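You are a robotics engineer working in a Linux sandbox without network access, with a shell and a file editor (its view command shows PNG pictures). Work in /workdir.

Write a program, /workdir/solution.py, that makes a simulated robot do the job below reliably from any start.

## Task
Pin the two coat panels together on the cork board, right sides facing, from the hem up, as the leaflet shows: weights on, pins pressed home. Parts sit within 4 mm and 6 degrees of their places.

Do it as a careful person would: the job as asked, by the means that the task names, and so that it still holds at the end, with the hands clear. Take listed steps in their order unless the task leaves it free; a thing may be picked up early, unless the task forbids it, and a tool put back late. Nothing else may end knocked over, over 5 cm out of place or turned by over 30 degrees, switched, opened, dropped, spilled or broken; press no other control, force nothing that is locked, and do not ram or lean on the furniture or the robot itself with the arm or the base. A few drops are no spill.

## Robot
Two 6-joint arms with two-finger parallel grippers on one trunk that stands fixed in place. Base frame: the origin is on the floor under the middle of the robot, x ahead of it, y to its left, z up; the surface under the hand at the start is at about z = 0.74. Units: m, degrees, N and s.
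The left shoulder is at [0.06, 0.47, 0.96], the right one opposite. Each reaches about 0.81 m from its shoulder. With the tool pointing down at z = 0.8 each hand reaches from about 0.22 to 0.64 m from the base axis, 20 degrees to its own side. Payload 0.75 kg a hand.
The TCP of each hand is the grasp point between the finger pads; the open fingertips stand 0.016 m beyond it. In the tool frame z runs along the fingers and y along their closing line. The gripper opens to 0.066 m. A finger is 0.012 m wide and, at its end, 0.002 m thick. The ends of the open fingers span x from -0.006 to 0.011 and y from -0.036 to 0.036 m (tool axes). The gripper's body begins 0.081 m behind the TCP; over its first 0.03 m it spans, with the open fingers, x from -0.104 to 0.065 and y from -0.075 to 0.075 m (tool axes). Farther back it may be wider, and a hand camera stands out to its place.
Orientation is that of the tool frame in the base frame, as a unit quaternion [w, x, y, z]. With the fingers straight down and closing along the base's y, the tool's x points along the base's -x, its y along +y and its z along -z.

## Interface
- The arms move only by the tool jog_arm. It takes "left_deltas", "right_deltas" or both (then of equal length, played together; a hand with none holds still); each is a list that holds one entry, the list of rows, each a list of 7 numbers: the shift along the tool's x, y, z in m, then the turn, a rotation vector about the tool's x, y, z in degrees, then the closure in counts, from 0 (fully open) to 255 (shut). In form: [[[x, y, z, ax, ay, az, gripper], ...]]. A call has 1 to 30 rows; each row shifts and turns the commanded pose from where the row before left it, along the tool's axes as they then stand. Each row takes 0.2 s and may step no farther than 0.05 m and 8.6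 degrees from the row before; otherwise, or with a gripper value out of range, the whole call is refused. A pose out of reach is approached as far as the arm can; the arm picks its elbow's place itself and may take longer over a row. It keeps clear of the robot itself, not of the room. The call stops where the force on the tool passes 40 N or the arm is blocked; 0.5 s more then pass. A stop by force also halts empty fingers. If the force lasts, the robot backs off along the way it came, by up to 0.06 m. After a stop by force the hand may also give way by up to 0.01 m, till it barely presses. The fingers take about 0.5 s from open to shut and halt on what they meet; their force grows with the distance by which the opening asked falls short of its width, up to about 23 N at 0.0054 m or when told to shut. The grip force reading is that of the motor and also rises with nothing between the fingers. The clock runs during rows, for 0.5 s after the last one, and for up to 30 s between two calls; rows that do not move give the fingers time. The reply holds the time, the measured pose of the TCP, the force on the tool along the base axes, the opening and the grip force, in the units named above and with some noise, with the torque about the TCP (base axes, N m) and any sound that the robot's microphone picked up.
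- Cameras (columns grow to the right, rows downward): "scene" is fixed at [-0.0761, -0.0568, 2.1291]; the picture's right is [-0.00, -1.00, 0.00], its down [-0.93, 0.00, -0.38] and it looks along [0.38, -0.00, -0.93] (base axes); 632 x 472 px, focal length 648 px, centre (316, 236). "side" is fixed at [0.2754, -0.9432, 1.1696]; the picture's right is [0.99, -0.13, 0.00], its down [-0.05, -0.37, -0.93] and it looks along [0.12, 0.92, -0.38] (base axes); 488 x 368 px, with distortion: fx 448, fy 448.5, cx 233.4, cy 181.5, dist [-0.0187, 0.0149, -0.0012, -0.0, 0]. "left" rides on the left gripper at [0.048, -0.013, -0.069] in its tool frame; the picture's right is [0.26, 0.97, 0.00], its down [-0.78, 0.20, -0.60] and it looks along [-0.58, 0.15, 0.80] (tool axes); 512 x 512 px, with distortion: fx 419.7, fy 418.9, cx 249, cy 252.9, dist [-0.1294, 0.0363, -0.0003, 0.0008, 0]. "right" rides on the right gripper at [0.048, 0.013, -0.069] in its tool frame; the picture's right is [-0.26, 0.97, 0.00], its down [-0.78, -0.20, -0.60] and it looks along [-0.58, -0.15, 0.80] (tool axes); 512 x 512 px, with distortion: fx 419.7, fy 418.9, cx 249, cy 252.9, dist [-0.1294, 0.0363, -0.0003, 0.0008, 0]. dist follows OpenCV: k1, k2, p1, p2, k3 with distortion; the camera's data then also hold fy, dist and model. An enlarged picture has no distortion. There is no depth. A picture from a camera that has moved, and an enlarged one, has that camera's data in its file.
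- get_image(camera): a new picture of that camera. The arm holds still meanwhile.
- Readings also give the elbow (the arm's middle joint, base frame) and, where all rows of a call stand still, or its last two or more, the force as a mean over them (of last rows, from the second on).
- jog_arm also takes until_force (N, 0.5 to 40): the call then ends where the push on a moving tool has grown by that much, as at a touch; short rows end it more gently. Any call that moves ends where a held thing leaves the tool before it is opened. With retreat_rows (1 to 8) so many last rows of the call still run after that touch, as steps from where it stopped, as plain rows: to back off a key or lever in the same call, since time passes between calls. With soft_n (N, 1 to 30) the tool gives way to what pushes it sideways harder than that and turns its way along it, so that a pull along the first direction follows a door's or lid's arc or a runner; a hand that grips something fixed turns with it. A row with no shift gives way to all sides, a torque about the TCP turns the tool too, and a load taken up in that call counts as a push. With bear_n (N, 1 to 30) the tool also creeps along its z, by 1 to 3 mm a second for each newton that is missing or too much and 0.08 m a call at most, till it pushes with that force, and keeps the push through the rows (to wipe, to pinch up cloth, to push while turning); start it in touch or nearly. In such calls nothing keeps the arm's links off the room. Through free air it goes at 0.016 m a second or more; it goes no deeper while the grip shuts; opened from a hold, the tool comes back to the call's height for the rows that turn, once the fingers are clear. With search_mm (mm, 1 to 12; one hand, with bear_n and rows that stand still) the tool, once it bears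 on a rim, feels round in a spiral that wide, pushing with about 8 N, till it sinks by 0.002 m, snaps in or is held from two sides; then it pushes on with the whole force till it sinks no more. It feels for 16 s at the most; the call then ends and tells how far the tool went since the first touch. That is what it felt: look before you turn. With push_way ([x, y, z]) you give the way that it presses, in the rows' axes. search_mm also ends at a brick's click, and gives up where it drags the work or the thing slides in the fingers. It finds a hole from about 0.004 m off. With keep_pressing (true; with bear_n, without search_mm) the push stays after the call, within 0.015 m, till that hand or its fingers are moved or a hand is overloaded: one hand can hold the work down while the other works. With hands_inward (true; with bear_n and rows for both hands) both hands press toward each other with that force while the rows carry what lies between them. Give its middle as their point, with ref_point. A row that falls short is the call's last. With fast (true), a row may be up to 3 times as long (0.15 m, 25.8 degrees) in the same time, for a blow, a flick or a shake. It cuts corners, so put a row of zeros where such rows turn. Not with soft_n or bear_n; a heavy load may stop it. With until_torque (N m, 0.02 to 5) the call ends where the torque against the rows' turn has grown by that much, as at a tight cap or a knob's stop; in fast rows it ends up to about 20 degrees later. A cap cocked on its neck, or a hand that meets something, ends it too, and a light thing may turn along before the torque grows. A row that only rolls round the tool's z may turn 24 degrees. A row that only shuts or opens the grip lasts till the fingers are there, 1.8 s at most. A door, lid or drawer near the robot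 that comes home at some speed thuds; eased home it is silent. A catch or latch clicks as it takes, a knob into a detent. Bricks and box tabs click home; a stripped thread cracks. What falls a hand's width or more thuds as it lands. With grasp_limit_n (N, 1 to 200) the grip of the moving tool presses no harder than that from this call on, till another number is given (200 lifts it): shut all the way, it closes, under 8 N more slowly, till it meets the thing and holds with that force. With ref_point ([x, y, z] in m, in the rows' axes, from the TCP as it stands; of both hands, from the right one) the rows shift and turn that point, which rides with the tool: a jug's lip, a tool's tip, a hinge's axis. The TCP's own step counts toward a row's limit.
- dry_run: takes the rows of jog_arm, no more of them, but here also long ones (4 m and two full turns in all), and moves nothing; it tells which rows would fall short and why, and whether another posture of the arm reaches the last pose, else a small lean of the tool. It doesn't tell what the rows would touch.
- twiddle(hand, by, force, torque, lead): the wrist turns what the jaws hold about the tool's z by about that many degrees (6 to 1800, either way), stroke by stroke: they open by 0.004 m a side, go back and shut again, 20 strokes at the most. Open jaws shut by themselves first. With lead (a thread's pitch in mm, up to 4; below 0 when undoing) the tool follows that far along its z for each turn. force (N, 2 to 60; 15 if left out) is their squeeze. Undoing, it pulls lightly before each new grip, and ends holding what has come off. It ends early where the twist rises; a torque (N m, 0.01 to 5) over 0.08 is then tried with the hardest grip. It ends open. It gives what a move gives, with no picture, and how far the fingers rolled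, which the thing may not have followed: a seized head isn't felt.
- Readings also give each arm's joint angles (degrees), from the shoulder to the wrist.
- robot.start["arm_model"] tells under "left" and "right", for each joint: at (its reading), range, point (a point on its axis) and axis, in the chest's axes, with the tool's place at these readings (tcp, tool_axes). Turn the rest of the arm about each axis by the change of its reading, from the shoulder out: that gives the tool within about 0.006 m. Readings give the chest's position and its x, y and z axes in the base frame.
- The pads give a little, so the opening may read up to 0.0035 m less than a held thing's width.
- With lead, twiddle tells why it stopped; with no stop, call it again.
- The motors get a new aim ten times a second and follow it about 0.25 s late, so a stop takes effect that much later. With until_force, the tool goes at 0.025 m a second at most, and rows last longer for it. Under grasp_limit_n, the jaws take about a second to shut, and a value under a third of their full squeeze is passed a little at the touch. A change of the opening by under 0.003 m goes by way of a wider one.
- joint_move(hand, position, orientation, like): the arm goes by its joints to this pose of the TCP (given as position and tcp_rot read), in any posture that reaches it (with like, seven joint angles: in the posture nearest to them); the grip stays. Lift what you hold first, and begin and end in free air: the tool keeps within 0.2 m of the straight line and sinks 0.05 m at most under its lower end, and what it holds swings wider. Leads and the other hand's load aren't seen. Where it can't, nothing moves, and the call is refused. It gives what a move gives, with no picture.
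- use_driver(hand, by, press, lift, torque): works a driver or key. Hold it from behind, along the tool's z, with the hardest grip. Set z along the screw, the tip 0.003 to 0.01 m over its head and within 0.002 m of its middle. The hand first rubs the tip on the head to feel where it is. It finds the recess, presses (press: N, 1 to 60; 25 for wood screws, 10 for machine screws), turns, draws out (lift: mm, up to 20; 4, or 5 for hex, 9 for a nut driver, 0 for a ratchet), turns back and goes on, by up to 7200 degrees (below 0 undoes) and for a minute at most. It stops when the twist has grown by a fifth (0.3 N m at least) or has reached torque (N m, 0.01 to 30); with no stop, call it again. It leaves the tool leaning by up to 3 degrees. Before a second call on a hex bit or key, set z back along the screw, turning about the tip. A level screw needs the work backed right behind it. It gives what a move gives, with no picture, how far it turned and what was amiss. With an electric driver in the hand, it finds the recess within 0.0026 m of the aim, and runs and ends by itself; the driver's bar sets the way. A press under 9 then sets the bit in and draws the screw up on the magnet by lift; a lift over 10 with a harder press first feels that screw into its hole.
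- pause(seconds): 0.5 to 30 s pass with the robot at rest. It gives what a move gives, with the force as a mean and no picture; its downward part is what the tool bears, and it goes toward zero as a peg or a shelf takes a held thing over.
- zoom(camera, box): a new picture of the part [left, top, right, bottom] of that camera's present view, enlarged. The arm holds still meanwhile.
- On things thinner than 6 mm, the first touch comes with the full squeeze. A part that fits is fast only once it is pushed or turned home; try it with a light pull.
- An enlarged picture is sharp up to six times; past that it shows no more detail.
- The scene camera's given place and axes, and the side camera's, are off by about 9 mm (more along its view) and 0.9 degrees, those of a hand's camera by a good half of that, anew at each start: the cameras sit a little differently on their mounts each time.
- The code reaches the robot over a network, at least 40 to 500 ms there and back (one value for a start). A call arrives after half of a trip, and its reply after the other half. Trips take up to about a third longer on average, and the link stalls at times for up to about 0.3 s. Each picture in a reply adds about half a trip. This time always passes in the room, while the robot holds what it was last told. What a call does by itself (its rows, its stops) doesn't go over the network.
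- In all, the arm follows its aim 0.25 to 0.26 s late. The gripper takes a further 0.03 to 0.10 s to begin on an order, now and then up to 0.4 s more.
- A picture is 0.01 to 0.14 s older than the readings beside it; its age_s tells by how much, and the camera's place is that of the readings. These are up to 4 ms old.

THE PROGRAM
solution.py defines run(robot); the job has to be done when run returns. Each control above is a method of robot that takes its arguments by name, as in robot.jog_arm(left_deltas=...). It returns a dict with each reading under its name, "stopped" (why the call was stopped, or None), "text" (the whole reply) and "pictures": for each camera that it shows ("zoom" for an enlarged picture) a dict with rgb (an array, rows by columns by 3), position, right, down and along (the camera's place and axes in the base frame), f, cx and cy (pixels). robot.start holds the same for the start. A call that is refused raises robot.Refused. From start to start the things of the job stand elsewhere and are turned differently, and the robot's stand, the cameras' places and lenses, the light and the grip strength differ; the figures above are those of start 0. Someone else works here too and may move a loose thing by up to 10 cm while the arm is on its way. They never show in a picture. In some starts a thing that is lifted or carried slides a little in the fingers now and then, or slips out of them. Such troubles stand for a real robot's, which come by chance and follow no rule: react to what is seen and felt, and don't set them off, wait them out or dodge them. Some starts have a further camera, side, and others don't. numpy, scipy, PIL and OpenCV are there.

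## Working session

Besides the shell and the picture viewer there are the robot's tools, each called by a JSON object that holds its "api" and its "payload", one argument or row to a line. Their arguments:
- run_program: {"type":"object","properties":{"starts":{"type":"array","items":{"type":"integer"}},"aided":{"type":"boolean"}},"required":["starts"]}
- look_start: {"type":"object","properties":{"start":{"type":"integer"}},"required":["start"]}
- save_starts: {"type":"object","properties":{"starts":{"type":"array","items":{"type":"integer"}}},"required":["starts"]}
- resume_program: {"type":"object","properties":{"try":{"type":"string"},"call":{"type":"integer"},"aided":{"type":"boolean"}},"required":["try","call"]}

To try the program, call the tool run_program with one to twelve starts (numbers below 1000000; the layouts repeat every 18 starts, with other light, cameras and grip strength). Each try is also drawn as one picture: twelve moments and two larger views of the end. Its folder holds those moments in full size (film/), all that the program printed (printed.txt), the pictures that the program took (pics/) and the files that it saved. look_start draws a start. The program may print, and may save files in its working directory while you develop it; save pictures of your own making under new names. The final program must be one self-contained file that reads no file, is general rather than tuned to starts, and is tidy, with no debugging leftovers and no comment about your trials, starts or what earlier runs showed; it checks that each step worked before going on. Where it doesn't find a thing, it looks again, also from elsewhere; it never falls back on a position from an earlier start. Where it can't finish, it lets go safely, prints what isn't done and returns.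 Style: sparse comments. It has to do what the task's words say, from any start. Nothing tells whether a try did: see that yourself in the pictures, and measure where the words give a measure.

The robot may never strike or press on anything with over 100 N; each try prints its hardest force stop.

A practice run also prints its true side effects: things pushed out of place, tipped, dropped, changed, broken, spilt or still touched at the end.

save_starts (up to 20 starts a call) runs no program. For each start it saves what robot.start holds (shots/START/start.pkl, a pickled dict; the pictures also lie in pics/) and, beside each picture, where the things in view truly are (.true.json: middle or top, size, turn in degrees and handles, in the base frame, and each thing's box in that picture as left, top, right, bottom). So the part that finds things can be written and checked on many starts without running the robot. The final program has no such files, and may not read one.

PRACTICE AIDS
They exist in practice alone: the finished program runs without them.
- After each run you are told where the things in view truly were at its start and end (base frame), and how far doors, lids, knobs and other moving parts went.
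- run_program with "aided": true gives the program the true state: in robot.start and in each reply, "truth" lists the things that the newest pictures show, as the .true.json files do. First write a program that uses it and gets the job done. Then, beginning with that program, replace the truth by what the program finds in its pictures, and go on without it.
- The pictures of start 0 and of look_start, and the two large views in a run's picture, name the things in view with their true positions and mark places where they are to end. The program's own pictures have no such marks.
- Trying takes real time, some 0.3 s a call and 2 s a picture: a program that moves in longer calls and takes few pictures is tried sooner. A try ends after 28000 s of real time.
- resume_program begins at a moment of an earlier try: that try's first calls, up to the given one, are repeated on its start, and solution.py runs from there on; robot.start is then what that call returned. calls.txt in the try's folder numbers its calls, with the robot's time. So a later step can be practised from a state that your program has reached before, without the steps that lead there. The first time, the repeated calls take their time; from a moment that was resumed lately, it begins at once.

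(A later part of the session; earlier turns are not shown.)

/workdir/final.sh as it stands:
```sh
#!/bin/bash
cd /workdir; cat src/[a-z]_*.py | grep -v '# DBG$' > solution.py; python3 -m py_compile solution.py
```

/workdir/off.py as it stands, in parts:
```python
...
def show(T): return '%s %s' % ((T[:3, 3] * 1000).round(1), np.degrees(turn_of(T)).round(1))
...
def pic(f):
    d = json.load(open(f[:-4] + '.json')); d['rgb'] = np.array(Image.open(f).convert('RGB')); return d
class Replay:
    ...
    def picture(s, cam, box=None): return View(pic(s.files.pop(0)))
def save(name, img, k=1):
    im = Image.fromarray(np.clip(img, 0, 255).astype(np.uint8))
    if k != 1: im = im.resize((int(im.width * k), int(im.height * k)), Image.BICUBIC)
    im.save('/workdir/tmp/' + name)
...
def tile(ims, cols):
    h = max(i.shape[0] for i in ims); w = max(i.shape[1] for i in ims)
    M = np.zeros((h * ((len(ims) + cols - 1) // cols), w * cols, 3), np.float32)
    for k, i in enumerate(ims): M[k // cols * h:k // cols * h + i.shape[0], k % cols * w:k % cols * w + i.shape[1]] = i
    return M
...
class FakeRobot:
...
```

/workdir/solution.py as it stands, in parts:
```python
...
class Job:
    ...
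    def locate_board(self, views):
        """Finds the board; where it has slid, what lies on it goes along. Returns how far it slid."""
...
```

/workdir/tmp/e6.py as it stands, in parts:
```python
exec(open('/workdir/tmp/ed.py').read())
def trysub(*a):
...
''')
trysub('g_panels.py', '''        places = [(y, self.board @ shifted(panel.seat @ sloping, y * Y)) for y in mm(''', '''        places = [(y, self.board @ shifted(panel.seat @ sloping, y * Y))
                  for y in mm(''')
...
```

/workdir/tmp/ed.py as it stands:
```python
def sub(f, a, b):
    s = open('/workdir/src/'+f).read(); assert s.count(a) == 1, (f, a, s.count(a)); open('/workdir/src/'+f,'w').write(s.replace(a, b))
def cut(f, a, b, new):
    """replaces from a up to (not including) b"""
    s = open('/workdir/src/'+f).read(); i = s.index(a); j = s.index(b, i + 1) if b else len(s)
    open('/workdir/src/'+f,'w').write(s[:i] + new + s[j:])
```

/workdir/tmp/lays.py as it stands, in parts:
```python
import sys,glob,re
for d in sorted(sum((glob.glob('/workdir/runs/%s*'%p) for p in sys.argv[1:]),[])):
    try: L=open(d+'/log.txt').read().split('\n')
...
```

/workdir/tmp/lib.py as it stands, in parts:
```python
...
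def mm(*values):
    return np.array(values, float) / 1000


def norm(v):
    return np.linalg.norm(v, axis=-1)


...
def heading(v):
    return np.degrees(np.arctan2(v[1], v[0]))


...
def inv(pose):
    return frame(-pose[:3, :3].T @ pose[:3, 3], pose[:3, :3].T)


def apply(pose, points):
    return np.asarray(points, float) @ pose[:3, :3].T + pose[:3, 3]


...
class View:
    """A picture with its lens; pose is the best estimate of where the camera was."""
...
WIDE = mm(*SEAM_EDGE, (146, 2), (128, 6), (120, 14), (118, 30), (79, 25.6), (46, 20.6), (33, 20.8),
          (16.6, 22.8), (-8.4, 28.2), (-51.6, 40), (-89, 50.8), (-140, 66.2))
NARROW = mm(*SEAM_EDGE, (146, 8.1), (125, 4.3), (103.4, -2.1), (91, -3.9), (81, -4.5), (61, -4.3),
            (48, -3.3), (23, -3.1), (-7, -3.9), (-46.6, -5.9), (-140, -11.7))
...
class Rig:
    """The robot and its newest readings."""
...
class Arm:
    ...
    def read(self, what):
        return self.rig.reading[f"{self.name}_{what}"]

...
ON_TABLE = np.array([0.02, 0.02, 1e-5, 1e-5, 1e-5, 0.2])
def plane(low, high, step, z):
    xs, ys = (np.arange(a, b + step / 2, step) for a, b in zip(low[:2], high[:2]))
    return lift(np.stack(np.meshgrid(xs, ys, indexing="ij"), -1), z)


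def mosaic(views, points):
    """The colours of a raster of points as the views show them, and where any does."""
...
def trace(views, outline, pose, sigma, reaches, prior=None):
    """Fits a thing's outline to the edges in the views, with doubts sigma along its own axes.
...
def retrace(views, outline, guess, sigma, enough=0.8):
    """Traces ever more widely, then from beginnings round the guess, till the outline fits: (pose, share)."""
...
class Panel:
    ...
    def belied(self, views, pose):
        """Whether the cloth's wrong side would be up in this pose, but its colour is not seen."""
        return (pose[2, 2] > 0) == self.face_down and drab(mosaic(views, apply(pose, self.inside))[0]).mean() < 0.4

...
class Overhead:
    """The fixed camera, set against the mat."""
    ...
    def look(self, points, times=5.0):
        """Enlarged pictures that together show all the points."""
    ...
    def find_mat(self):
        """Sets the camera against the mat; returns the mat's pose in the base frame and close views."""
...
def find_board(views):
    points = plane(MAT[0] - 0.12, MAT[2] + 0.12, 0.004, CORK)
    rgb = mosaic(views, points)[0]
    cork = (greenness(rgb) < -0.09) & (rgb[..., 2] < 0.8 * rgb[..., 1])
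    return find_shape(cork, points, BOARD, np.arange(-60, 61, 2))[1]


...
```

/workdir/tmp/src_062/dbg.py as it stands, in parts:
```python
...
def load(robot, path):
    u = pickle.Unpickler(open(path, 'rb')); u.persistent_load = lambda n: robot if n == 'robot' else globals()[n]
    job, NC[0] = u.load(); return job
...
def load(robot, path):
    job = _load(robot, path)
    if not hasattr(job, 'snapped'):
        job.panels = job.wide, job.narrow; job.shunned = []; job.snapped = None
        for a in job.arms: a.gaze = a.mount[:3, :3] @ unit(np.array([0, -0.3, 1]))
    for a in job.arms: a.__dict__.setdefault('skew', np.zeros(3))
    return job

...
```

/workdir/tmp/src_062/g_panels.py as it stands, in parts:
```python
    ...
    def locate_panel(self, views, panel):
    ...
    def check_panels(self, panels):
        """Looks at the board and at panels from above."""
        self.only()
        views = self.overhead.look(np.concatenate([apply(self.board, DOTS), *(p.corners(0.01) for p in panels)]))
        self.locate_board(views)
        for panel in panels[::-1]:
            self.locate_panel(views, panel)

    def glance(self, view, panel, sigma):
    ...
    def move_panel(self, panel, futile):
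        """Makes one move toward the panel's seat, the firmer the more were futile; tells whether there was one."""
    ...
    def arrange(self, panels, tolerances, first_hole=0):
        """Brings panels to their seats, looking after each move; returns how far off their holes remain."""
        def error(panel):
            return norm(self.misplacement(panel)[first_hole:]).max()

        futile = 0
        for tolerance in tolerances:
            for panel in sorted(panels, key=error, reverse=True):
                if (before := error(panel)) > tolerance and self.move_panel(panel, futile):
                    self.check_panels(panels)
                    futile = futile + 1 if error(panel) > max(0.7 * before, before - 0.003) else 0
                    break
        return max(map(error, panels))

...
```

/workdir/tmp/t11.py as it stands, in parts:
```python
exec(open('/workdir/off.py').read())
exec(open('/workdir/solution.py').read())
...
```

{"api": "run_program", "payload": {
  "starts": [153,154,155,156,157,158,159,160,161,162]
}}

```text
start 153: the program ran to its end; ended at 1297 s after 550 calls; force stops 0; side effects: none; picture: runs/062_start153/film.png
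truly, at the start (base frame, m): trial side panel middle [0.493, 0.226, 0.764], turned -90.0 degrees; trial front panel middle [0.493, -0.179, 0.764], turned 90.0 degrees; brass cloth weight middle [0.373, 0.416, 0.765], turned 146.0 degrees; brass cloth weight middle [0.55, 0.362, 0.765], turned 50.0 degrees; push pin middle [0.378, -0.254, 0.755], turned -143.0 degrees; push pin middle [0.304, -0.34, 0.745], turned 171.0 degrees; push pin middle [0.422, -0.241, 0.755], turned 131.0 degrees; push pin middle [0.465, -0.382, 0.755], turned -54.0 degrees; push pin middle [0.452, -0.27, 0.755], turned 61.0 degrees; push pin middle [0.505, -0.348, 0.768], turned -90.0 degrees; push pin middle [0.53, -0.303, 0.768], turned -90.0 degrees; push pin middle [0.536, -0.378, 0.755], turned 115.0 degrees; push pin middle [0.56, -0.259, 0.755], turned 78.0 degrees; pinning board middle [0.49, 0.01, 0.761], turned -90.0 degrees; seam kit board middle [0.49, 0.01, 0.752], turned -90.0 degrees
truly, at the end (base frame, m): trial side panel middle [0.494, 0.011, 0.766], turned -90.0 degrees; trial front panel middle [0.494, -0.018, 0.768], turned -90.0 degrees; brass cloth weight middle [0.438, 0.026, 0.783], turned 101.0 degrees; brass cloth weight middle [0.375, 0.035, 0.783], turned 11.0 degrees; push pin middle [0.365, -0.041, 0.772], turned 127.0 degrees; push pin middle [0.573, -0.02, 0.772], turned 3.0 degrees; push pin middle [0.454, -0.027, 0.772], turned 141.0 degrees; push pin middle [0.514, -0.018, 0.772], turned 169.0 degrees; push pin middle [0.603, -0.016, 0.772], turned 136.0 degrees; push pin middle [0.425, -0.032, 0.773], turned -44.0 degrees; push pin middle [0.395, -0.037, 0.773], turned -44.0 degrees; push pin middle [0.543, -0.018, 0.772], turned 98.0 degrees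; push pin middle [0.484, -0.022, 0.773], turned 169.0 degrees
The panels are pinned together.

start 154: the program ran to its end; ended at 1431 s after 626 calls; force stops 0; side effects: none; picture: runs/062_start154/film.png
truly, at the start (base frame, m): trial side panel middle [0.493, 0.176, 0.764], turned -90.0 degrees; trial front panel middle [0.493, -0.229, 0.764], turned 90.0 degrees; brass cloth weight middle [0.451, 0.377, 0.765], turned 78.0 degrees; brass cloth weight middle [0.575, 0.283, 0.765], turned -176.0 degrees; push pin middle [0.373, -0.312, 0.754], turned -102.0 degrees; push pin middle [0.316, -0.383, 0.754], turned -131.0 degrees; push pin middle [0.434, -0.332, 0.763], turned 180.0 degrees; push pin middle [0.405, -0.472, 0.754], turned 60.0 degrees; push pin middle [0.48, -0.353, 0.768], turned -90.0 degrees; push pin middle [0.492, -0.495, 0.754], turned -1.0 degrees; push pin middle [0.53, -0.353, 0.768], turned -90.0 degrees; push pin middle [0.521, -0.471, 0.755], turned -69.0 degrees; push pin middle [0.602, -0.324, 0.754], turned -108.0 degrees; pinning board middle [0.49, -0.04, 0.761], turned -90.0 degrees; seam kit board middle [0.49, -0.04, 0.752], turned -90.0 degrees
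truly, at the end (base frame, m): trial side panel middle [0.492, -0.042, 0.766], turned -90.0 degrees; trial front panel middle [0.492, -0.071, 0.768], turned -90.0 degrees; brass cloth weight middle [0.374, -0.016, 0.783], turned 31.0 degrees; brass cloth weight middle [0.437, -0.026, 0.783], turned 152.0 degrees; push pin middle [0.601, -0.068, 0.772], turned -39.0 degrees; push pin middle [0.452, -0.08, 0.772], turned 19.0 degrees; push pin middle [0.542, -0.07, 0.772], turned 41.0 degrees; push pin middle [0.423, -0.085, 0.772], turned 137.0 degrees; push pin middle [0.363, -0.094, 0.772], turned -58.0 degrees; push pin middle [0.571, -0.072, 0.773], turned 156.0 degrees; push pin middle [0.393, -0.09, 0.773], turned -38.0 degrees; push pin middle [0.512, -0.071, 0.772], turned 161.0 degrees; push pin middle [0.482, -0.074, 0.772], turned 168.0 degrees
The panels are pinned together.

start 155: the program ran to its end; ended at 1284 s after 588 calls; force stops 0; side effects: none; picture: runs/062_start155/film.png
truly, at the start (base frame, m): trial side panel middle [0.543, 0.276, 0.764], turned -90.0 degrees; trial front panel middle [0.543, -0.129, 0.764], turned 90.0 degrees; brass cloth weight middle [0.43, 0.411, 0.765], turned -96.0 degrees; brass cloth weight middle [0.595, 0.515, 0.761], turned 50.0 degrees; push pin middle [0.368, -0.217, 0.754], turned -88.0 degrees; push pin middle [0.476, -0.348, 0.754], turned 131.0 degrees; push pin middle [0.456, -0.199, 0.754], turned -137.0 degrees; push pin middle [0.505, -0.298, 0.768], turned -90.0 degrees; push pin middle [0.496, -0.203, 0.754], turned -72.0 degrees; push pin middle [0.527, -0.325, 0.754], turned 63.0 degrees; push pin middle [0.592, -0.221, 0.754], turned 121.0 degrees; push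 pin middle [0.596, -0.361, 0.754], turned -176.0 degrees; push pin middle [0.675, -0.231, 0.754], turned -91.0 degrees; pinning board middle [0.54, 0.06, 0.761], turned -90.0 degrees; seam kit board middle [0.54, 0.06, 0.752], turned -90.0 degrees
truly, at the end (base frame, m): trial side panel middle [0.543, 0.061, 0.766], turned -90.0 degrees; trial front panel middle [0.543, 0.032, 0.768], turned -90.0 degrees; brass cloth weight middle [0.425, 0.085, 0.783], turned -131.0 degrees; brass cloth weight middle [0.489, 0.077, 0.783], turned -73.0 degrees; push pin middle [0.533, 0.028, 0.772], turned 170.0 degrees; push pin middle [0.503, 0.023, 0.772], turned 138.0 degrees; push pin middle [0.563, 0.032, 0.772], turned -40.0 degrees; push pin middle [0.444, 0.013, 0.772], turned -42.0 degrees; push pin middle [0.414, 0.009, 0.772], turned 103.0 degrees; push pin middle [0.592, 0.032, 0.773], turned 68.0 degrees; push pin middle [0.622, 0.03, 0.772], turned 121.0 degrees; push pin middle [0.474, 0.018, 0.772], turned 169.0 degrees; push pin middle [0.652, 0.034, 0.772], turned 61.0 degrees
Setback: the white pin is not where it was.
The panels are pinned together.

start 156: the program ran to its end; ended at 1765 s after 698 calls; force stops 0; side effects: none; picture: runs/062_start156/film.png
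truly, at the start (base frame, m): trial side panel middle [0.443, 0.176, 0.764], turned -90.0 degrees; trial front panel middle [0.443, -0.229, 0.764], turned 90.0 degrees; brass cloth weight middle [0.369, 0.411, 0.762], turned -138.0 degrees; brass cloth weight middle [0.479, 0.418, 0.76], turned 115.0 degrees; push pin middle [0.301, -0.339, 0.754], turned 5.0 degrees; push pin middle [0.366, -0.44, 0.755], turned 6.0 degrees; push pin middle [0.389, -0.324, 0.754], turned -89.0 degrees; push pin middle [0.426, -0.38, 0.769], turned -116.0 degrees; push pin middle [0.45, -0.286, 0.754], turned 96.0 degrees; push pin middle [0.455, -0.398, 0.768], turned -90.0 degrees; push pin middle [0.569, -0.286, 0.754], turned -123.0 degrees; push pin middle [0.55, -0.452, 0.754], turned 63.0 degrees; push pin middle [0.61, -0.319, 0.755], turned 25.0 degrees; pinning board middle [0.44, -0.04, 0.761], turned -90.0 degrees; seam kit board middle [0.44, -0.04, 0.752], turned -90.0 degrees
truly, at the end (base frame, m): trial side panel middle [0.441, -0.039, 0.766], turned -90.0 degrees; trial front panel middle [0.441, -0.068, 0.768], turned -90.0 degrees; brass cloth weight middle [0.388, -0.024, 0.783], turned 76.0 degrees; brass cloth weight middle [0.324, -0.015, 0.783], turned -28.0 degrees; push pin middle [0.431, -0.072, 0.772], turned 167.0 degrees; push pin middle [0.342, -0.086, 0.773], turned 167.0 degrees; push pin middle [0.52, -0.071, 0.772], turned 179.0 degrees; push pin middle [0.491, -0.068, 0.772], turned 129.0 degrees; push pin middle [0.312, -0.091, 0.772], turned 143.0 degrees; push pin middle [0.372, -0.082, 0.773], turned -172.0 degrees; push pin middle [0.401, -0.077, 0.773], turned -166.0 degrees; push pin middle [0.461, -0.068, 0.772], turned 131.0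 degrees; push pin middle [0.55, -0.067, 0.773], turned -100.0 degrees
Setback: the weight is not on its ring.
Setback: the white pin was stuck in the block.
Setback: the red pin is not where it was.
The panels are pinned together.

start 157: the program ran to its end; ended at 1211 s after 589 calls; force stops 0; side effects: none; picture: runs/062_start157/film.png
truly, at the start (base frame, m): trial side panel middle [0.443, 0.276, 0.764], turned -90.0 degrees; trial front panel middle [0.443, -0.129, 0.764], turned 90.0 degrees; brass cloth weight middle [0.409, 0.445, 0.765], turned 49.0 degrees; brass cloth weight middle [0.543, 0.395, 0.765], turned -60.0 degrees; push pin middle [0.292, -0.275, 0.754], turned -90.0 degrees; push pin middle [0.279, -0.301, 0.754], turned 75.0 degrees; push pin middle [0.38, -0.253, 0.768], turned -90.0 degrees; push pin middle [0.362, -0.329, 0.755], turned -120.0 degrees; push pin middle [0.421, -0.223, 0.754], turned -87.0 degrees; push pin middle [0.438, -0.381, 0.754], turned -118.0 degrees; push pin middle [0.48, -0.253, 0.768], turned -90.0 degrees; push pin middle [0.476, -0.349, 0.754], turned 96.0 degrees; push pin middle [0.566, -0.227, 0.754], turned -140.0 degrees; pinning board middle [0.44, 0.06, 0.761], turned -90.0 degrees; seam kit board middle [0.44, 0.06, 0.752], turned -90.0 degrees
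truly, at the end (base frame, m): trial side panel middle [0.443, 0.062, 0.766], turned -90.0 degrees; trial front panel middle [0.443, 0.033, 0.768], turned -90.0 degrees; brass cloth weight middle [0.389, 0.077, 0.783], turned 4.0 degrees; brass cloth weight middle [0.327, 0.087, 0.783], turned -138.0 degrees; push pin middle [0.433, 0.029, 0.773], turned -159.0 degrees; push pin middle [0.493, 0.033, 0.772], turned 142.0 degrees; push pin middle [0.374, 0.019, 0.773], turned 177.0 degrees; push pin middle [0.522, 0.031, 0.773], turned 155.0 degrees; push pin middle [0.552, 0.035, 0.772], turned -158.0 degrees; push pin middle [0.463, 0.033, 0.772], turned 138.0 degrees; push pin middle [0.344, 0.014, 0.773], turned -63.0 degrees; push pin middle [0.404, 0.024, 0.772], turned 138.0 degrees; push pin middle [0.314, 0.01, 0.772], turned 178.0 degrees
The panels are pinned together.

start 158: the program ran to its end; ended at 1240 s after 580 calls; force stops 0; side effects: none; picture: runs/062_start158/film.png
truly, at the start (base frame, m): trial side panel middle [0.443, 0.276, 0.764], turned -90.0 degrees; trial front panel middle [0.443, -0.129, 0.764], turned 90.0 degrees; brass cloth weight middle [0.388, 0.458, 0.765], turned 127.0 degrees; brass cloth weight middle [0.459, 0.457, 0.765], turned -79.0 degrees; push pin middle [0.293, -0.28, 0.754], turned 90.0 degrees; push pin middle [0.358, -0.366, 0.754], turned 18.0 degrees; push pin middle [0.38, -0.253, 0.768], turned -90.0 degrees; push pin middle [0.432, -0.34, 0.754], turned -6.0 degrees; push pin middle [0.418, -0.208, 0.754], turned 119.0 degrees; push pin middle [0.471, -0.325, 0.754], turned -58.0 degrees; push pin middle [0.477, -0.234, 0.768], turned -79.0 degrees; push pin middle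 [0.575, -0.335, 0.755], turned -30.0 degrees; push pin middle [0.515, -0.223, 0.754], turned 119.0 degrees; pinning board middle [0.44, 0.06, 0.761], turned -90.0 degrees; seam kit board middle [0.44, 0.06, 0.752], turned -90.0 degrees
truly, at the end (base frame, m): trial side panel middle [0.441, 0.061, 0.766], turned -90.0 degrees; trial front panel middle [0.441, 0.032, 0.768], turned -90.0 degrees; brass cloth weight middle [0.386, 0.077, 0.783], turned 79.0 degrees; brass cloth weight middle [0.325, 0.085, 0.783], turned -137.0 degrees; push pin middle [0.431, 0.029, 0.773], turned -13.0 degrees; push pin middle [0.372, 0.019, 0.773], turned 138.0 degrees; push pin middle [0.401, 0.024, 0.773], turned 75.0 degrees; push pin middle [0.461, 0.032, 0.773], turned 171.0 degrees; push pin middle [0.312, 0.01, 0.773], turned 142.0 degrees; push pin middle [0.52, 0.03, 0.772], turned 154.0 degrees; push pin middle [0.342, 0.014, 0.773], turned -56.0 degrees; push pin middle [0.491, 0.032, 0.772], turned 161.0 degrees; push pin middle [0.55, 0.033, 0.772], turned 141.0 degrees
Setback: the weight is not on its ring.
The panels are pinned together.

start 159: the program ran to its end; ended at 1772 s after 795 calls; force stops 0; side effects: none; picture: runs/062_start159/film.png
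truly, at the start (base frame, m): trial side panel middle [0.443, 0.126, 0.764], turned -90.0 degrees; trial front panel middle [0.443, -0.279, 0.764], turned 90.0 degrees; brass cloth weight middle [0.358, 0.28, 0.765], turned 141.0 degrees; brass cloth weight middle [0.54, 0.251, 0.765], turned 17.0 degrees; push pin middle [0.316, -0.347, 0.755], turned 59.0 degrees; push pin middle [0.355, -0.448, 0.768], turned -90.0 degrees; push pin middle [0.38, -0.403, 0.768], turned -90.0 degrees; push pin middle [0.422, -0.479, 0.755], turned 92.0 degrees; push pin middle [0.415, -0.355, 0.755], turned -40.0 degrees; push pin middle [0.455, -0.448, 0.768], turned -90.0 degrees; push pin middle [0.573, -0.405, 0.755], turned 66.0 degrees; push pin middle [0.565, -0.445, 0.755], turned -126.0 degrees; push pin middle [0.679, -0.36, 0.746], turned -1.0 degrees; pinning board middle [0.44, -0.09, 0.761], turned -90.0 degrees; seam kit board middle [0.44, -0.09, 0.752], turned -90.0 degrees
truly, at the end (base frame, m): trial side panel middle [0.415, -0.102, 0.766], turned -93.0 degrees; trial front panel middle [0.413, -0.131, 0.768], turned -93.0 degrees; brass cloth weight middle [0.361, -0.084, 0.783], turned 128.0 degrees; brass cloth weight middle [0.299, -0.072, 0.783], turned -24.0 degrees; push pin middle [0.284, -0.148, 0.773], turned 173.0 degrees; push pin middle [0.374, -0.138, 0.773], turned 82.0 degrees; push pin middle [0.344, -0.141, 0.773], turned 71.0 degrees; push pin middle [0.493, -0.137, 0.772], turned 122.0 degrees; push pin middle [0.523, -0.134, 0.772], turned 162.0 degrees; push pin middle [0.314, -0.145, 0.772], turned -151.0 degrees; push pin middle [0.433, -0.132, 0.772], turned 134.0 degrees; push pin middle [0.463, -0.133, 0.772], turned 156.0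 degrees; push pin middle [0.404, -0.134, 0.773], turned 106.0 degrees
Setback: the left hand missed the brass weight.
Setback: the right hand missed the red pin.
The panels are pinned together.

start 160: the program ran to its end; ended at 1419 s after 611 calls; force stops 0; side effects: none; picture: runs/062_start160/film.png
truly, at the start (base frame, m): trial side panel middle [0.543, 0.226, 0.764], turned -90.0 degrees; trial front panel middle [0.543, -0.179, 0.764], turned 90.0 degrees; brass cloth weight middle [0.391, 0.38, 0.765], turned 33.0 degrees; brass cloth weight middle [0.585, 0.411, 0.765], turned -94.0 degrees; push pin middle [0.397, -0.247, 0.754], turned -129.0 degrees; push pin middle [0.394, -0.411, 0.754], turned -29.0 degrees; push pin middle [0.48, -0.303, 0.768], turned -90.0 degrees; push pin middle [0.456, -0.395, 0.754], turned 100.0 degrees; push pin middle [0.53, -0.303, 0.768], turned -90.0 degrees; push pin middle [0.566, -0.372, 0.754], turned -66.0 degrees; push pin middle [0.559, -0.298, 0.769], turned 116.0 degrees; push pin middle [0.593, -0.451, 0.745], turned -125.0 degrees; push pin middle [0.666, -0.333, 0.754], turned -173.0 degrees; pinning board middle [0.54, 0.01, 0.761], turned -90.0 degrees; seam kit board middle [0.54, 0.01, 0.752], turned -90.0 degrees
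truly, at the end (base frame, m): trial side panel middle [0.542, 0.011, 0.766], turned -90.0 degrees; trial front panel middle [0.543, -0.018, 0.768], turned -90.0 degrees; brass cloth weight middle [0.487, 0.027, 0.783], turned 3.0 degrees; brass cloth weight middle [0.427, 0.035, 0.783], turned -132.0 degrees; push pin middle [0.532, -0.021, 0.772], turned 165.0 degrees; push pin middle [0.503, -0.026, 0.772], turned 170.0 degrees; push pin middle [0.443, -0.036, 0.772], turned -44.0 degrees; push pin middle [0.473, -0.031, 0.772], turned 142.0 degrees; push pin middle [0.413, -0.04, 0.772], turned -62.0 degrees; push pin middle [0.622, -0.02, 0.772], turned -146.0 degrees; push pin middle [0.562, -0.017, 0.772], turned -10.0 degrees; push pin middle [0.592, -0.017, 0.772], turned -16.0 degrees; push pin middle [0.651, -0.016, 0.772], turned 162.0 degrees
Setback: the brass weight is not where it was.
Setback: the white pin was stuck in the block.
The panels are pinned together.

start 161: the program ran to its end; ended at 1484 s after 643 calls; force stops 0; side effects: none; picture: runs/062_start161/film.png
truly, at the start (base frame, m): trial side panel middle [0.443, 0.276, 0.764], turned -90.0 degrees; trial front panel middle [0.443, -0.129, 0.764], turned 90.0 degrees; brass cloth weight middle [0.381, 0.512, 0.761], turned -91.0 degrees; brass cloth weight middle [0.518, 0.386, 0.765], turned 139.0 degrees; push pin middle [0.301, -0.239, 0.754], turned -26.0 degrees; push pin middle [0.363, -0.344, 0.754], turned -61.0 degrees; push pin middle [0.377, -0.219, 0.754], turned -16.0 degrees; push pin middle [0.45, -0.37, 0.754], turned -102.0 degrees; push pin middle [0.426, -0.273, 0.768], turned 17.0 degrees; push pin middle [0.497, -0.358, 0.754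], turned -143.0 degrees; push pin middle [0.48, -0.253, 0.768], turned -90.0 degrees; push pin middle [0.566, -0.363, 0.754], turned -37.0 degrees; push pin middle [0.584, -0.223, 0.754], turned 111.0 degrees; pinning board middle [0.44, 0.06, 0.761], turned -90.0 degrees; seam kit board middle [0.44, 0.06, 0.752], turned -90.0 degrees; seam leaflet middle [0.769, 0.095, 0.873], turned -86.0 degrees
truly, at the end (base frame, m): trial side panel middle [0.442, 0.061, 0.766], turned -90.0 degrees; trial front panel middle [0.442, 0.032, 0.768], turned -90.0 degrees; brass cloth weight middle [0.388, 0.077, 0.783], turned 126.0 degrees; brass cloth weight middle [0.324, 0.087, 0.783], turned 84.0 degrees; push pin middle [0.551, 0.034, 0.772], turned 155.0 degrees; push pin middle [0.492, 0.033, 0.772], turned -160.0 degrees; push pin middle [0.521, 0.03, 0.773], turned -161.0 degrees; push pin middle [0.462, 0.033, 0.773], turned 98.0 degrees; push pin middle [0.313, 0.01, 0.772], turned -91.0 degrees; push pin middle [0.373, 0.019, 0.772], turned 169.0 degrees; push pin middle [0.343, 0.015, 0.772], turned -53.0 degrees; push pin middle [0.402, 0.024, 0.773], turned 167.0 degrees; push pin middle [0.432, 0.029, 0.773], turned 141.0 degrees
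Setback: the red pin was stuck in the block.
The panels are pinned together.

start 162: the program ran to its end; ended at 1253 s after 591 calls; force stops 0; side effects: none; picture: runs/062_start162/film.png
truly, at the start (base frame, m): trial side panel middle [0.443, 0.176, 0.764], turned -90.0 degrees; trial front panel middle [0.443, -0.229, 0.764], turned 90.0 degrees; brass cloth weight middle [0.392, 0.411, 0.762], turned 128.0 degrees; brass cloth weight middle [0.496, 0.348, 0.765], turned -176.0 degrees; push pin middle [0.33, -0.353, 0.768], turned -90.0 degrees; push pin middle [0.297, -0.408, 0.754], turned -176.0 degrees; push pin middle [0.36, -0.314, 0.754], turned 72.0 degrees; push pin middle [0.381, -0.463, 0.754], turned 99.0 degrees; push pin middle [0.415, -0.324, 0.754], turned 121.0 degrees; push pin middle [0.498, -0.461, 0.754], turned -70.0 degrees; push pin middle [0.501, -0.312, 0.754], turned 114.0 degrees; push pin middle [0.537, -0.436, 0.754], turned 64.0 degrees; push pin middle [0.584, -0.38, 0.754], turned 54.0 degrees; pinning board middle [0.44, -0.04, 0.761], turned -90.0 degrees; seam kit board middle [0.44, -0.04, 0.752], turned -90.0 degrees
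truly, at the end (base frame, m): trial side panel middle [0.442, -0.04, 0.766], turned -90.0 degrees; trial front panel middle [0.442, -0.069, 0.768], turned -90.0 degrees; brass cloth weight middle [0.387, -0.025, 0.783], turned -26.0 degrees; brass cloth weight middle [0.324, -0.014, 0.783], turned 134.0 degrees; push pin middle [0.433, -0.073, 0.772], turned -166.0 degrees; push pin middle [0.522, -0.071, 0.773], turned 92.0 degrees; push pin middle [0.492, -0.069, 0.772], turned 131.0 degrees; push pin middle [0.343, -0.087, 0.773], turned 152.0 degrees; push pin middle [0.314, -0.092, 0.772], turned 146.0 degrees; push pin middle [0.373, -0.083, 0.772], turned 146.0 degrees; push pin middle [0.403, -0.078, 0.773], turned 130.0 degrees; push pin middle [0.462, -0.069, 0.772], turned 137.0 degrees; push pin middle [0.552, -0.067, 0.772], turned 106.0 degrees
The panels are pinned together.
```

```bash
cd /workdir && ls runs/062_start159 runs/062_start159/film && cat > tmp/t12.py <<'EOF'
exec(open('/workdir/off.py').read())
ims = []
for d in sorted(glob.glob('/workdir/runs/%s*' % sys.argv[1])):
    run = os.path.basename(d); r = FakeRobot(run)
    fs = sorted(r.files, key=lambda f: int(os.path.basename(f).split('_')[0]))
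    k = max(i for i, f in enumerate(fs) if 'scene' in f); scene = View(pic(fs[k]))
    r.files = [f for f in fs[k:k + 22] if norm((View(pic(f)).given - scene.given)[:3, 3]) < .01]
    o = Overhead(Rig(r)); o.look = lambda *a: [o.picture([0, 0, 1, 1]) for f in list(r.files)]
    log = lambda *a: None
    mat, views = o.find_mat(); board = trace(views, board_outline, find_board(views), ON_TABLE, mm(8, 4, 1.5))[0]
    out = []
    wide, narrow = Panel('w', WIDE, False), Panel('n', NARROW, True); wide.cover = narrow
    for p in (narrow, wide):
        p.pose, s = retrace(views, p.outline, board @ p.seat, ON_TABLE, .55); out.append(show(inv(board @ p.seat) @ p.pose))
    print(run, 'mat', show(mat), 'board', show(board), 'panels', *out)
    im = np.ascontiguousarray(mosaic(views, apply(board, plane((-.175, -.105), (.175, .105), .0007, .004)))[0][::-1, ::-1])
    cv2.putText(im, run[-3:], (5, 20), 0, .7, (255, 255, 255), 2); ims.append(im)
save('m.png', tile(ims, 5))
EOF
python3 tmp/t12.py 062 | tr -s ' '
```

```text
runs/062_start159:
calls.txt
film
film.png
pics
printed.txt
solution.py

runs/062_start159/film:
00_0s.png
01_78s.png
02_115s.png
03_183s.png
04_288s.png
05_447s.png
06_606s.png
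07_864s.png
08_1068s.png
09_1309s.png
10_1529s.png
11_1772s.png
062_start153 mat [489.1 17.9 749. ] [ 0. 0. -0.7] board [ 0.7 -0. 16. ] [-0. -0. 0.3] panels [ 0.2 0.3 -0. ] [-0. -0. -0.3] [-0.1 0. 0. ] [ 0. 0. -0.2]
062_start154 mat [490.3 -50.1 749. ] [ 0. 0. -0.4] board [-0.4 -2.6 16. ] [ 0. -0. 0.3] panels [-0.5 -0.6 0. ] [0. 0. 0.1] [-0.1 0.2 0. ] [ 0. -0. 0.1]
062_start155 mat [532.2 78.7 749. ] [0. 0. 0.4] board [-0.1 -0.1 16. ] [ 0. -0. 0.1] panels [ 0.1 0.3 -0. ] [-0. 0. 0.2] [ 0.5 0.6 -0. ] [-0. 0. 0.2]
062_start156 mat [416.8 -52.2 749. ] [0. 0. 0.3] board [-1.4 0.2 16. ] [ 0. -0. -0.1] panels [-0.4 -0.3 0. ] [ 0. -0. -0.] [ 0.7 0.2 -0. ] [-0. 0. 0.1]
062_start157 mat [427.6 45.7 749. ] [0. 0. 0.3] board [ 0.1 0.9 16. ] [-0. 0. 0.1] panels [ 0.4 -0.1 -0. ] [ 0. -0. 0.1] [-0.1 0.2 0. ] [-0. 0. 0.4]
062_start158 mat [422.1 49.5 749. ] [ 0. 0. -0.6] board [-1.7 0.3 16. ] [ 0. -0. -0.1] panels [-1.7 0.1 0. ] [-0. -0. 0.1] [0.6 0.6 0. ] [-0. -0. 0.]
062_start159 mat [450.8 -90.7 749. ] [0. 0. 0.5] board [-27.7 -12.5 16. ] [-0. 0. -2.7] panels [ 0.1 -0.1 0. ] [-0. 0. 0.] [-0.2 0.7 0. ] [0. 0. 0.]
062_start160 mat [547. -11.4 749. ] [ 0. 0. -1.] board [-0.1 0.6 16. ] [ 0. -0. 0.1] panels [-1.2 -0.8 0. ] [ 0. -0. -0.] [ 0.3 0.2 -0. ] [0. 0. 0.1]
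062_start161 mat [461.8 50. 749. ] [ 0. 0. -1.] board [-0.5 0.7 16. ] [ 0. -0. -0.1] panels [ 0.2 -0.5 0. ] [0. 0. 0.3] [0.1 0.2 0. ] [0. 0. 0.1]
062_start162 mat [437.8 -36. 749. ] [0. 0. 0.3] board [-0.3 -0.9 16. ] [ 0. -0. -0.] panels [ 0.7 -0.3 0. ] [0. 0. 0.1] [0. 0.5 0. ] [0. 0. 0.]
```

View /workdir/tmp/m.png

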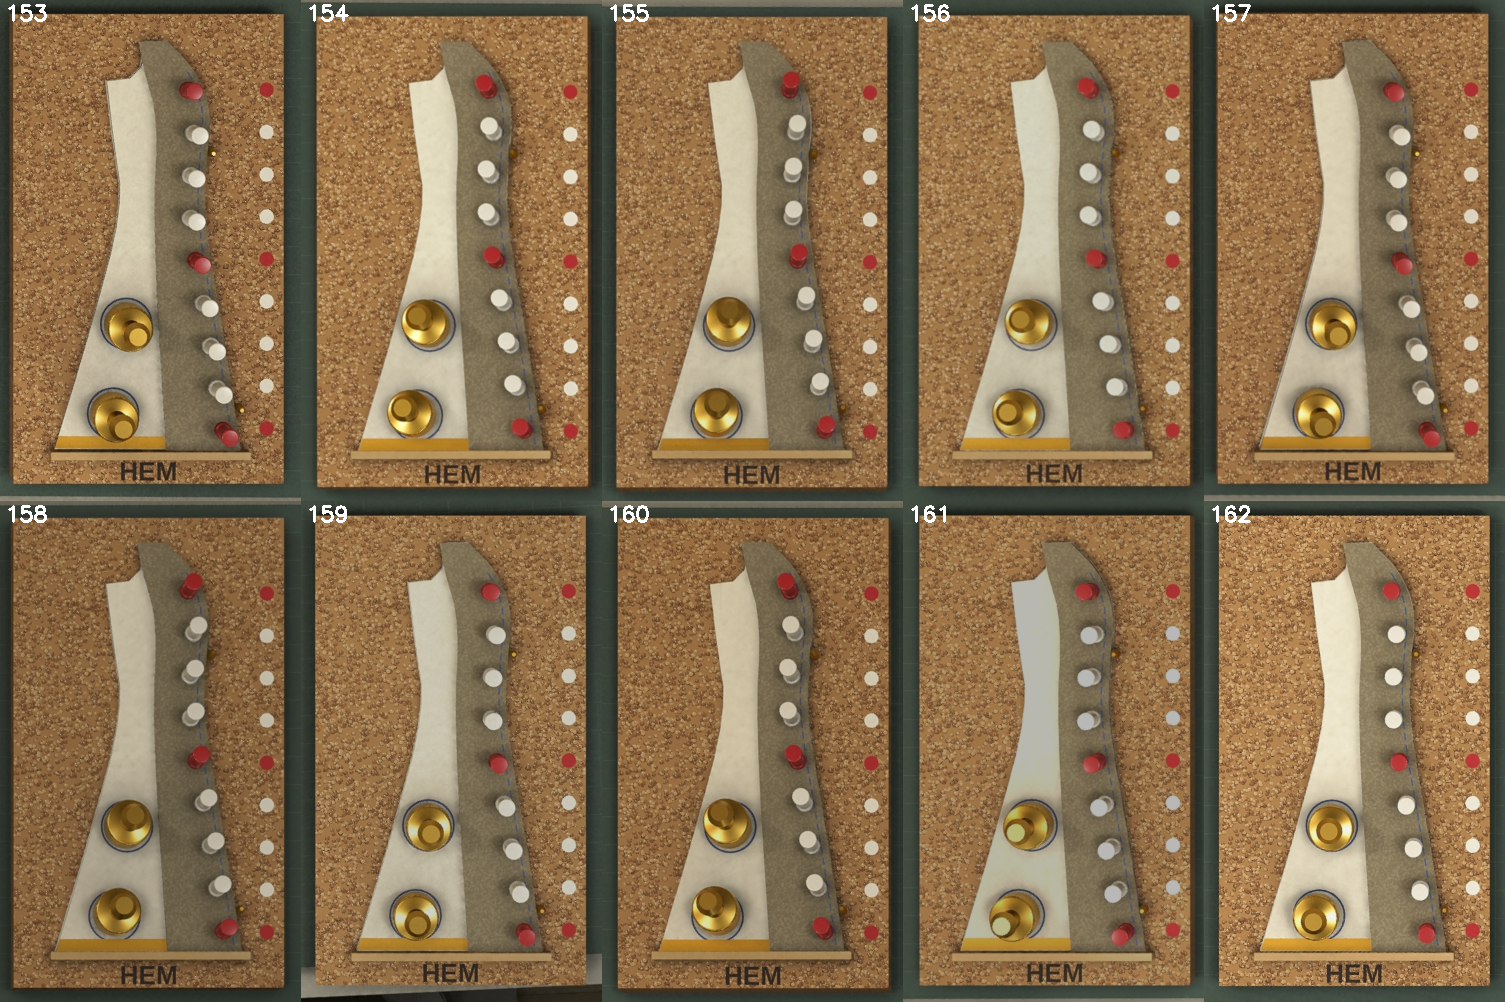

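View /workdir/runs/062_start159/film.png

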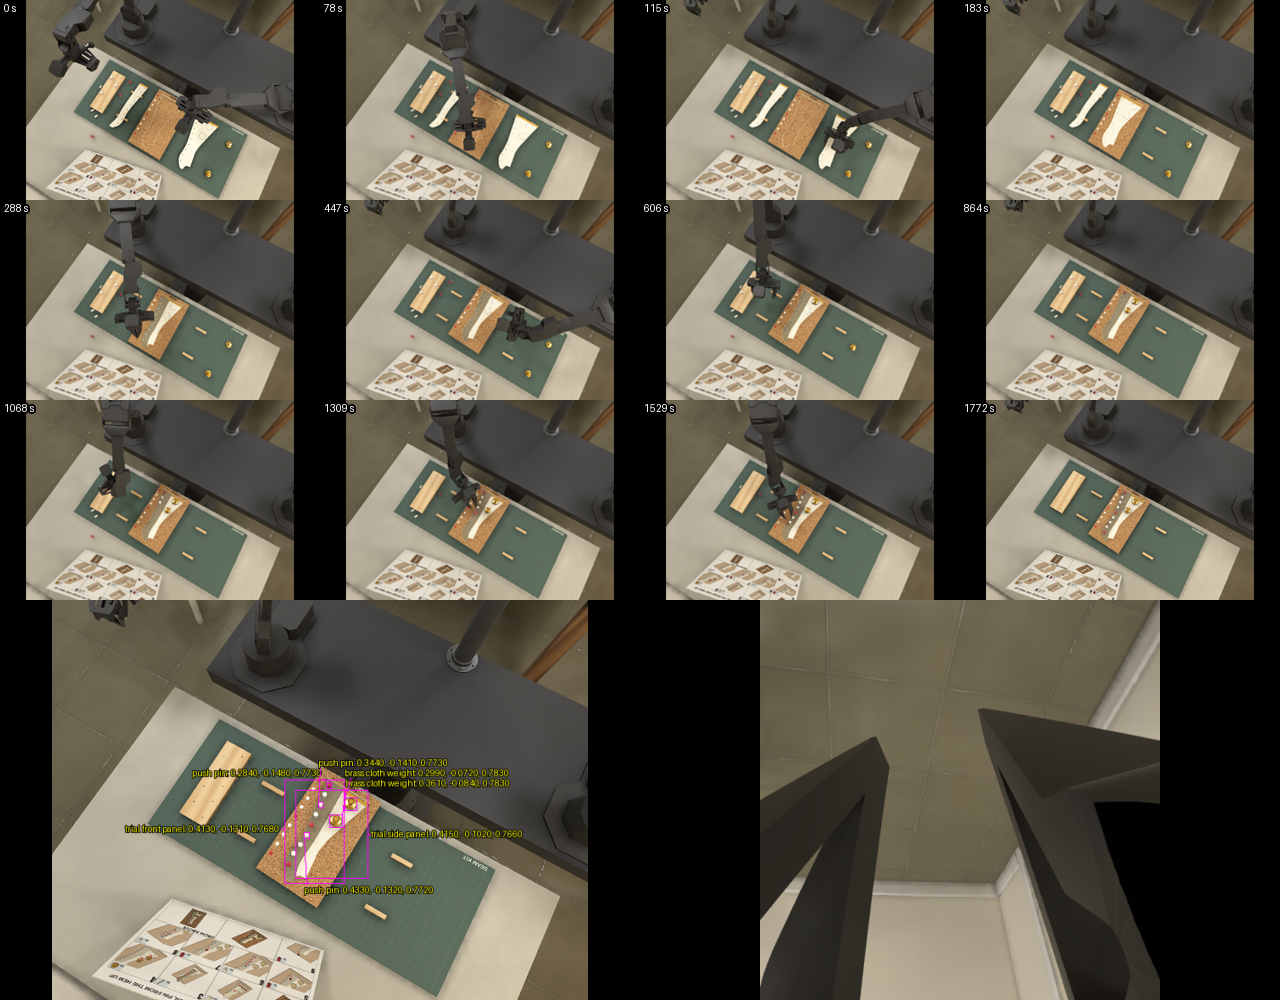

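```bash
cd /workdir && cat > tmp/t13.py <<'EOF'
exec(open('/workdir/off.py').read())
log = lambda *a: None
run = sys.argv[1]; d = '/workdir/runs/' + run
L = [l.split() for l in open(d + '/calls.txt') if l[0].isdigit()]
r = FakeRobot(run); fs = sorted(r.files, key=lambda f: int(os.path.basename(f).split('_')[0]))
calls = [l for l in L if l[-1] in ('zoom', 'get_image')]
eye = np.array(json.load(open(fs[0][:-4] + '.json'))['position'])
groups = []
for l, f in zip(calls, fs):
    if norm(json.load(open(f[:-4] + '.json'))['position'] - eye) < .01:
        if not groups or int(l[0]) != int(groups[-1][-1][0][0]) + 1: groups.append([])
        groups[-1].append((l, f))
r.files = [f for _, f in groups[0]]; o = Overhead(Rig(r)); o.look = lambda *a: [o.picture([0, 0, 1, 1]) for f in list(r.files)]
mat, views = o.find_mat()
for g in groups[1:]:
    r.files = [f for _, f in g if 'zoom' in f]; views = o.look()
    board, s = trace(views, board_outline, find_board(views), ON_TABLE, mm(8, 4, 1.5)); out = []
    wide, narrow = Panel('w', WIDE, False), Panel('n', NARROW, True); wide.cover = narrow
    for p in (narrow, wide):
        p.pose, s = retrace(views, p.outline, board @ p.seat, ON_TABLE, .55)
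        e = inv(board @ p.seat) @ p.pose; out.append('%s %s %.1f (%.2f)' % (p.name, e[:2, 3] * 1000, heading(e[:, 0]), s))
        if s < .45 or p.belied(views, p.pose): p.pose = None; out[-1] = '-'
    print(*g[0][0][:3], len(g), 'board', board[:2, 3] * 1000, round(heading(board[:, 0]), 1), *out)
EOF
python3 tmp/t13.py 062_start159 | tr -s ' '; grep -H SLID runs/061*/log.txt | grep -v start139 | tr -s ' ' | cut -c10-90
```

```text
34 74.7 s 2 board [ -0.76 -28.82] -3.9 - w [ 1.78 -0.99] -0.4 (0.59)
55 109.0 s 2 board [ -0.59 -40.12] -4.0 - w [-0.29 0.09] 0.3 (0.54)
77 145.1 s 2 board [-0.05 -0.03] -0.0 - w [-0.66 0.45] -0.0 (0.50)
88 166.2 s 2 board [-0.03 -0.3 ] -0.0 - w [-0.35 -0.36] 0.0 (0.91)
131 259.3 s 2 board [-0.06 -0.26] -0.0 - w [-0.38 -0.07] -0.1 (0.79)
144 282.4 s 2 board [-0.23 -1.6 ] 0.2 n [ 1.1 -0.68] -0.2 (0.61) w [-0.01 0.38] 0.2 (0.98)
158 306.9 s 2 board [-1.65 -1.67] 0.1 n [ 0.99 -0.05] 0.0 (0.58) w [-0.18 0.71] 0.0 (0.99)
172 331.4 s 2 board [-4.46 -2.67] -0.2 n [ 0.8 -0.1] 0.0 (0.62) w [-0.15 0.36] 0.2 (0.99)
189 359.9 s 2 board [-8.41 -5.23] -0.6 n [ 0.81 -0.21] 0.0 (0.62) w [-0.19 0.34] 0.2 (0.98)
205 387.3 s 2 board [-16.7 -8.07] -1.5 n [ 0.62 -0.05] 0.1 (0.59) w [-0.17 0.64] 0.1 (1.00)
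219 410.8 s 2 board [-25. -10.44] -2.3 n [ 0.57 -0.2 ] 0.0 (0.60) w [-0.25 0.21] 0.2 (0.97)
233 436.8 s 2 board [-27.72 -12.47] -2.6 n [-0.12 0.3 ] 0.1 (0.89) w [-0.16 0.12] 0.1 (0.99)
268 506.8 s 27 board [-27.65 -12.43] -2.7 n [-0.11 0.19] 0.1 (0.85) w [-0.26 0.73] 0.0 (0.99)
338 751.4 s 2 board [-27.78 -12.52] -2.6 n [-0.11 0.26] 0.1 (0.87) w [-0.18 0.5 ] 0.1 (1.00)
381 863.8 s 2 board [-27.87 -12.54] -2.6 n [-0.31 -0.08] -0.0 (0.94) w [-0.15 0.43] 0.1 (1.00)
423 964.3 s 2 board [-27.91 -12.57] -2.6 n [-0.28 -0.08] -0.0 (0.92) w [-0.16 0.3 ] 0.1 (0.99)
505 1175.1 s 12 board [-27.85 -12.5 ] -2.7 n [-0.39 -0.16] 0.0 (0.84) w [-0.23 0.72] 0.0 (0.99)
768 1736.4 s 12 board [-27.93 -12.59] -2.7 n [ 0.09 -0.08] 0.0 (0.58) w [-0.23 0.73] 0.0 (0.99)
start126/log.txt:[139 534/73] SLID [-0.01 -1.48 0. ]
start126/log.txt:[651 3920/670] SLID [1.02 0.18 0. ]
start131/log.txt:[569 3282/433] SLID [-1.32 0.05 0. ]
start134/log.txt:[71 279/53] SLID [-0.84 0.57 0. ]
start137/log.txt:[72 278/59] SLID [-1.01 0.26 0. ]
```

```bash
cd /workdir && cat > tmp/e7.py <<'EOF'
exec(open('/workdir/tmp/ed.py').read())
sub('g_panels.py', '"""Looks at the board and at panels from above."""', '"""Looks at the board and at panels from above; returns how far the board slid."""')
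sub('g_panels.py', '''        self.locate_board(views)
        for panel in panels[::-1]:
            self.locate_panel(views, panel)
''', '''        slid = self.locate_board(views)
        for panel in panels[::-1]:
            self.locate_panel(views, panel)
        return slid
''')
cut('g_panels.py', "        futile = 0\n", "        return max(map(error, panels))", '''        futile, leeway = 0, dict.fromkeys(panels, 0)
        for tolerance in tolerances:
            for panel in sorted(panels, key=error, reverse=True):
                if (before := error(panel)) > max(tolerance, leeway[panel]) and self.move_panel(panel, futile):
                    slid = self.check_panels(panels)
                    futile = futile + 1 if error(panel) > max(0.7 * before, before - 0.003) else 0
                    if futile and slid > 0.001:
                        # Once a panel bears on its stops, pushing only moves the board.
                        leeway[panel] = 0.0022
                    break
''')
EOF
python3 tmp/e7.py; ./final.sh; diff tmp/solution_062.py solution.py; python3 tmp/lint.py | grep -v "UNDEFINED top" | cut -c1-100; cp solution.py tmp/solution_063.py
cat > tmp/t14.py <<'EOF'
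exec(open('/workdir/solution.py').read())
def trial(errors, slides):
    j = Job.__new__(Job); p = Panel('n', NARROW, True); n = [0]
    j.misplacement = lambda panel: np.tile(mm(errors[min(n[0], len(errors) - 1)], 0, 0), (9, 1))
    def move(panel, futile): n[0] += 1; return True
    j.move_panel = move; j.check_panels = lambda ps: slides[min(n[0], len(slides)) - 1] / 1000
    return j.arrange([p], mm(3, 0.9, 0.9, 0.9, 1, 1.1, 1.2, 1.4, 1.6, 1.8)), n[0]
print(trial([200, 1.5, 1.3], [0, 1.4]), trial([200, 4, 4, 4, 0.5], [0, 0, 2, 0]), trial([200, 2, 0.5], [0, 1.5]))
EOF
python3 tmp/t14.py
```

```text
1565c1565
<         """Looks at the board and at panels from above."""
---
>         """Looks at the board and at panels from above; returns how far the board slid."""
1568c1568
<         self.locate_board(views)
---
>         slid = self.locate_board(views)
1570a1571
>         return slid
1794c1795
<         futile = 0
---
>         futile, leeway = 0, dict.fromkeys(panels, 0)
1797,1798c1798,1799
<                 if (before := error(panel)) > tolerance and self.move_panel(panel, futile):
<                     self.check_panels(panels)
---
>                 if (before := error(panel)) > max(tolerance, leeway[panel]) and self.move_panel(panel, futile):
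>                     slid = self.check_panels(panels)
1799a1801,1803
>                     if futile and slid > 0.001:
>                         # Once a panel bears on its stops, pushing only moves the board.
>                         leeway[panel] = 0.0022
unused local board_outline {'pose'}
unused local oddness {'level', 'pose'}
2376 lines; long: []
joint 802     def residuals(x):
["# The working frame lies on the mat's middle, x from hem to neck. The board's frame lies on its", 
(np.float64(0.0013), 2) (np.float64(0.0005), 4) (np.float64(0.0005), 2)
```

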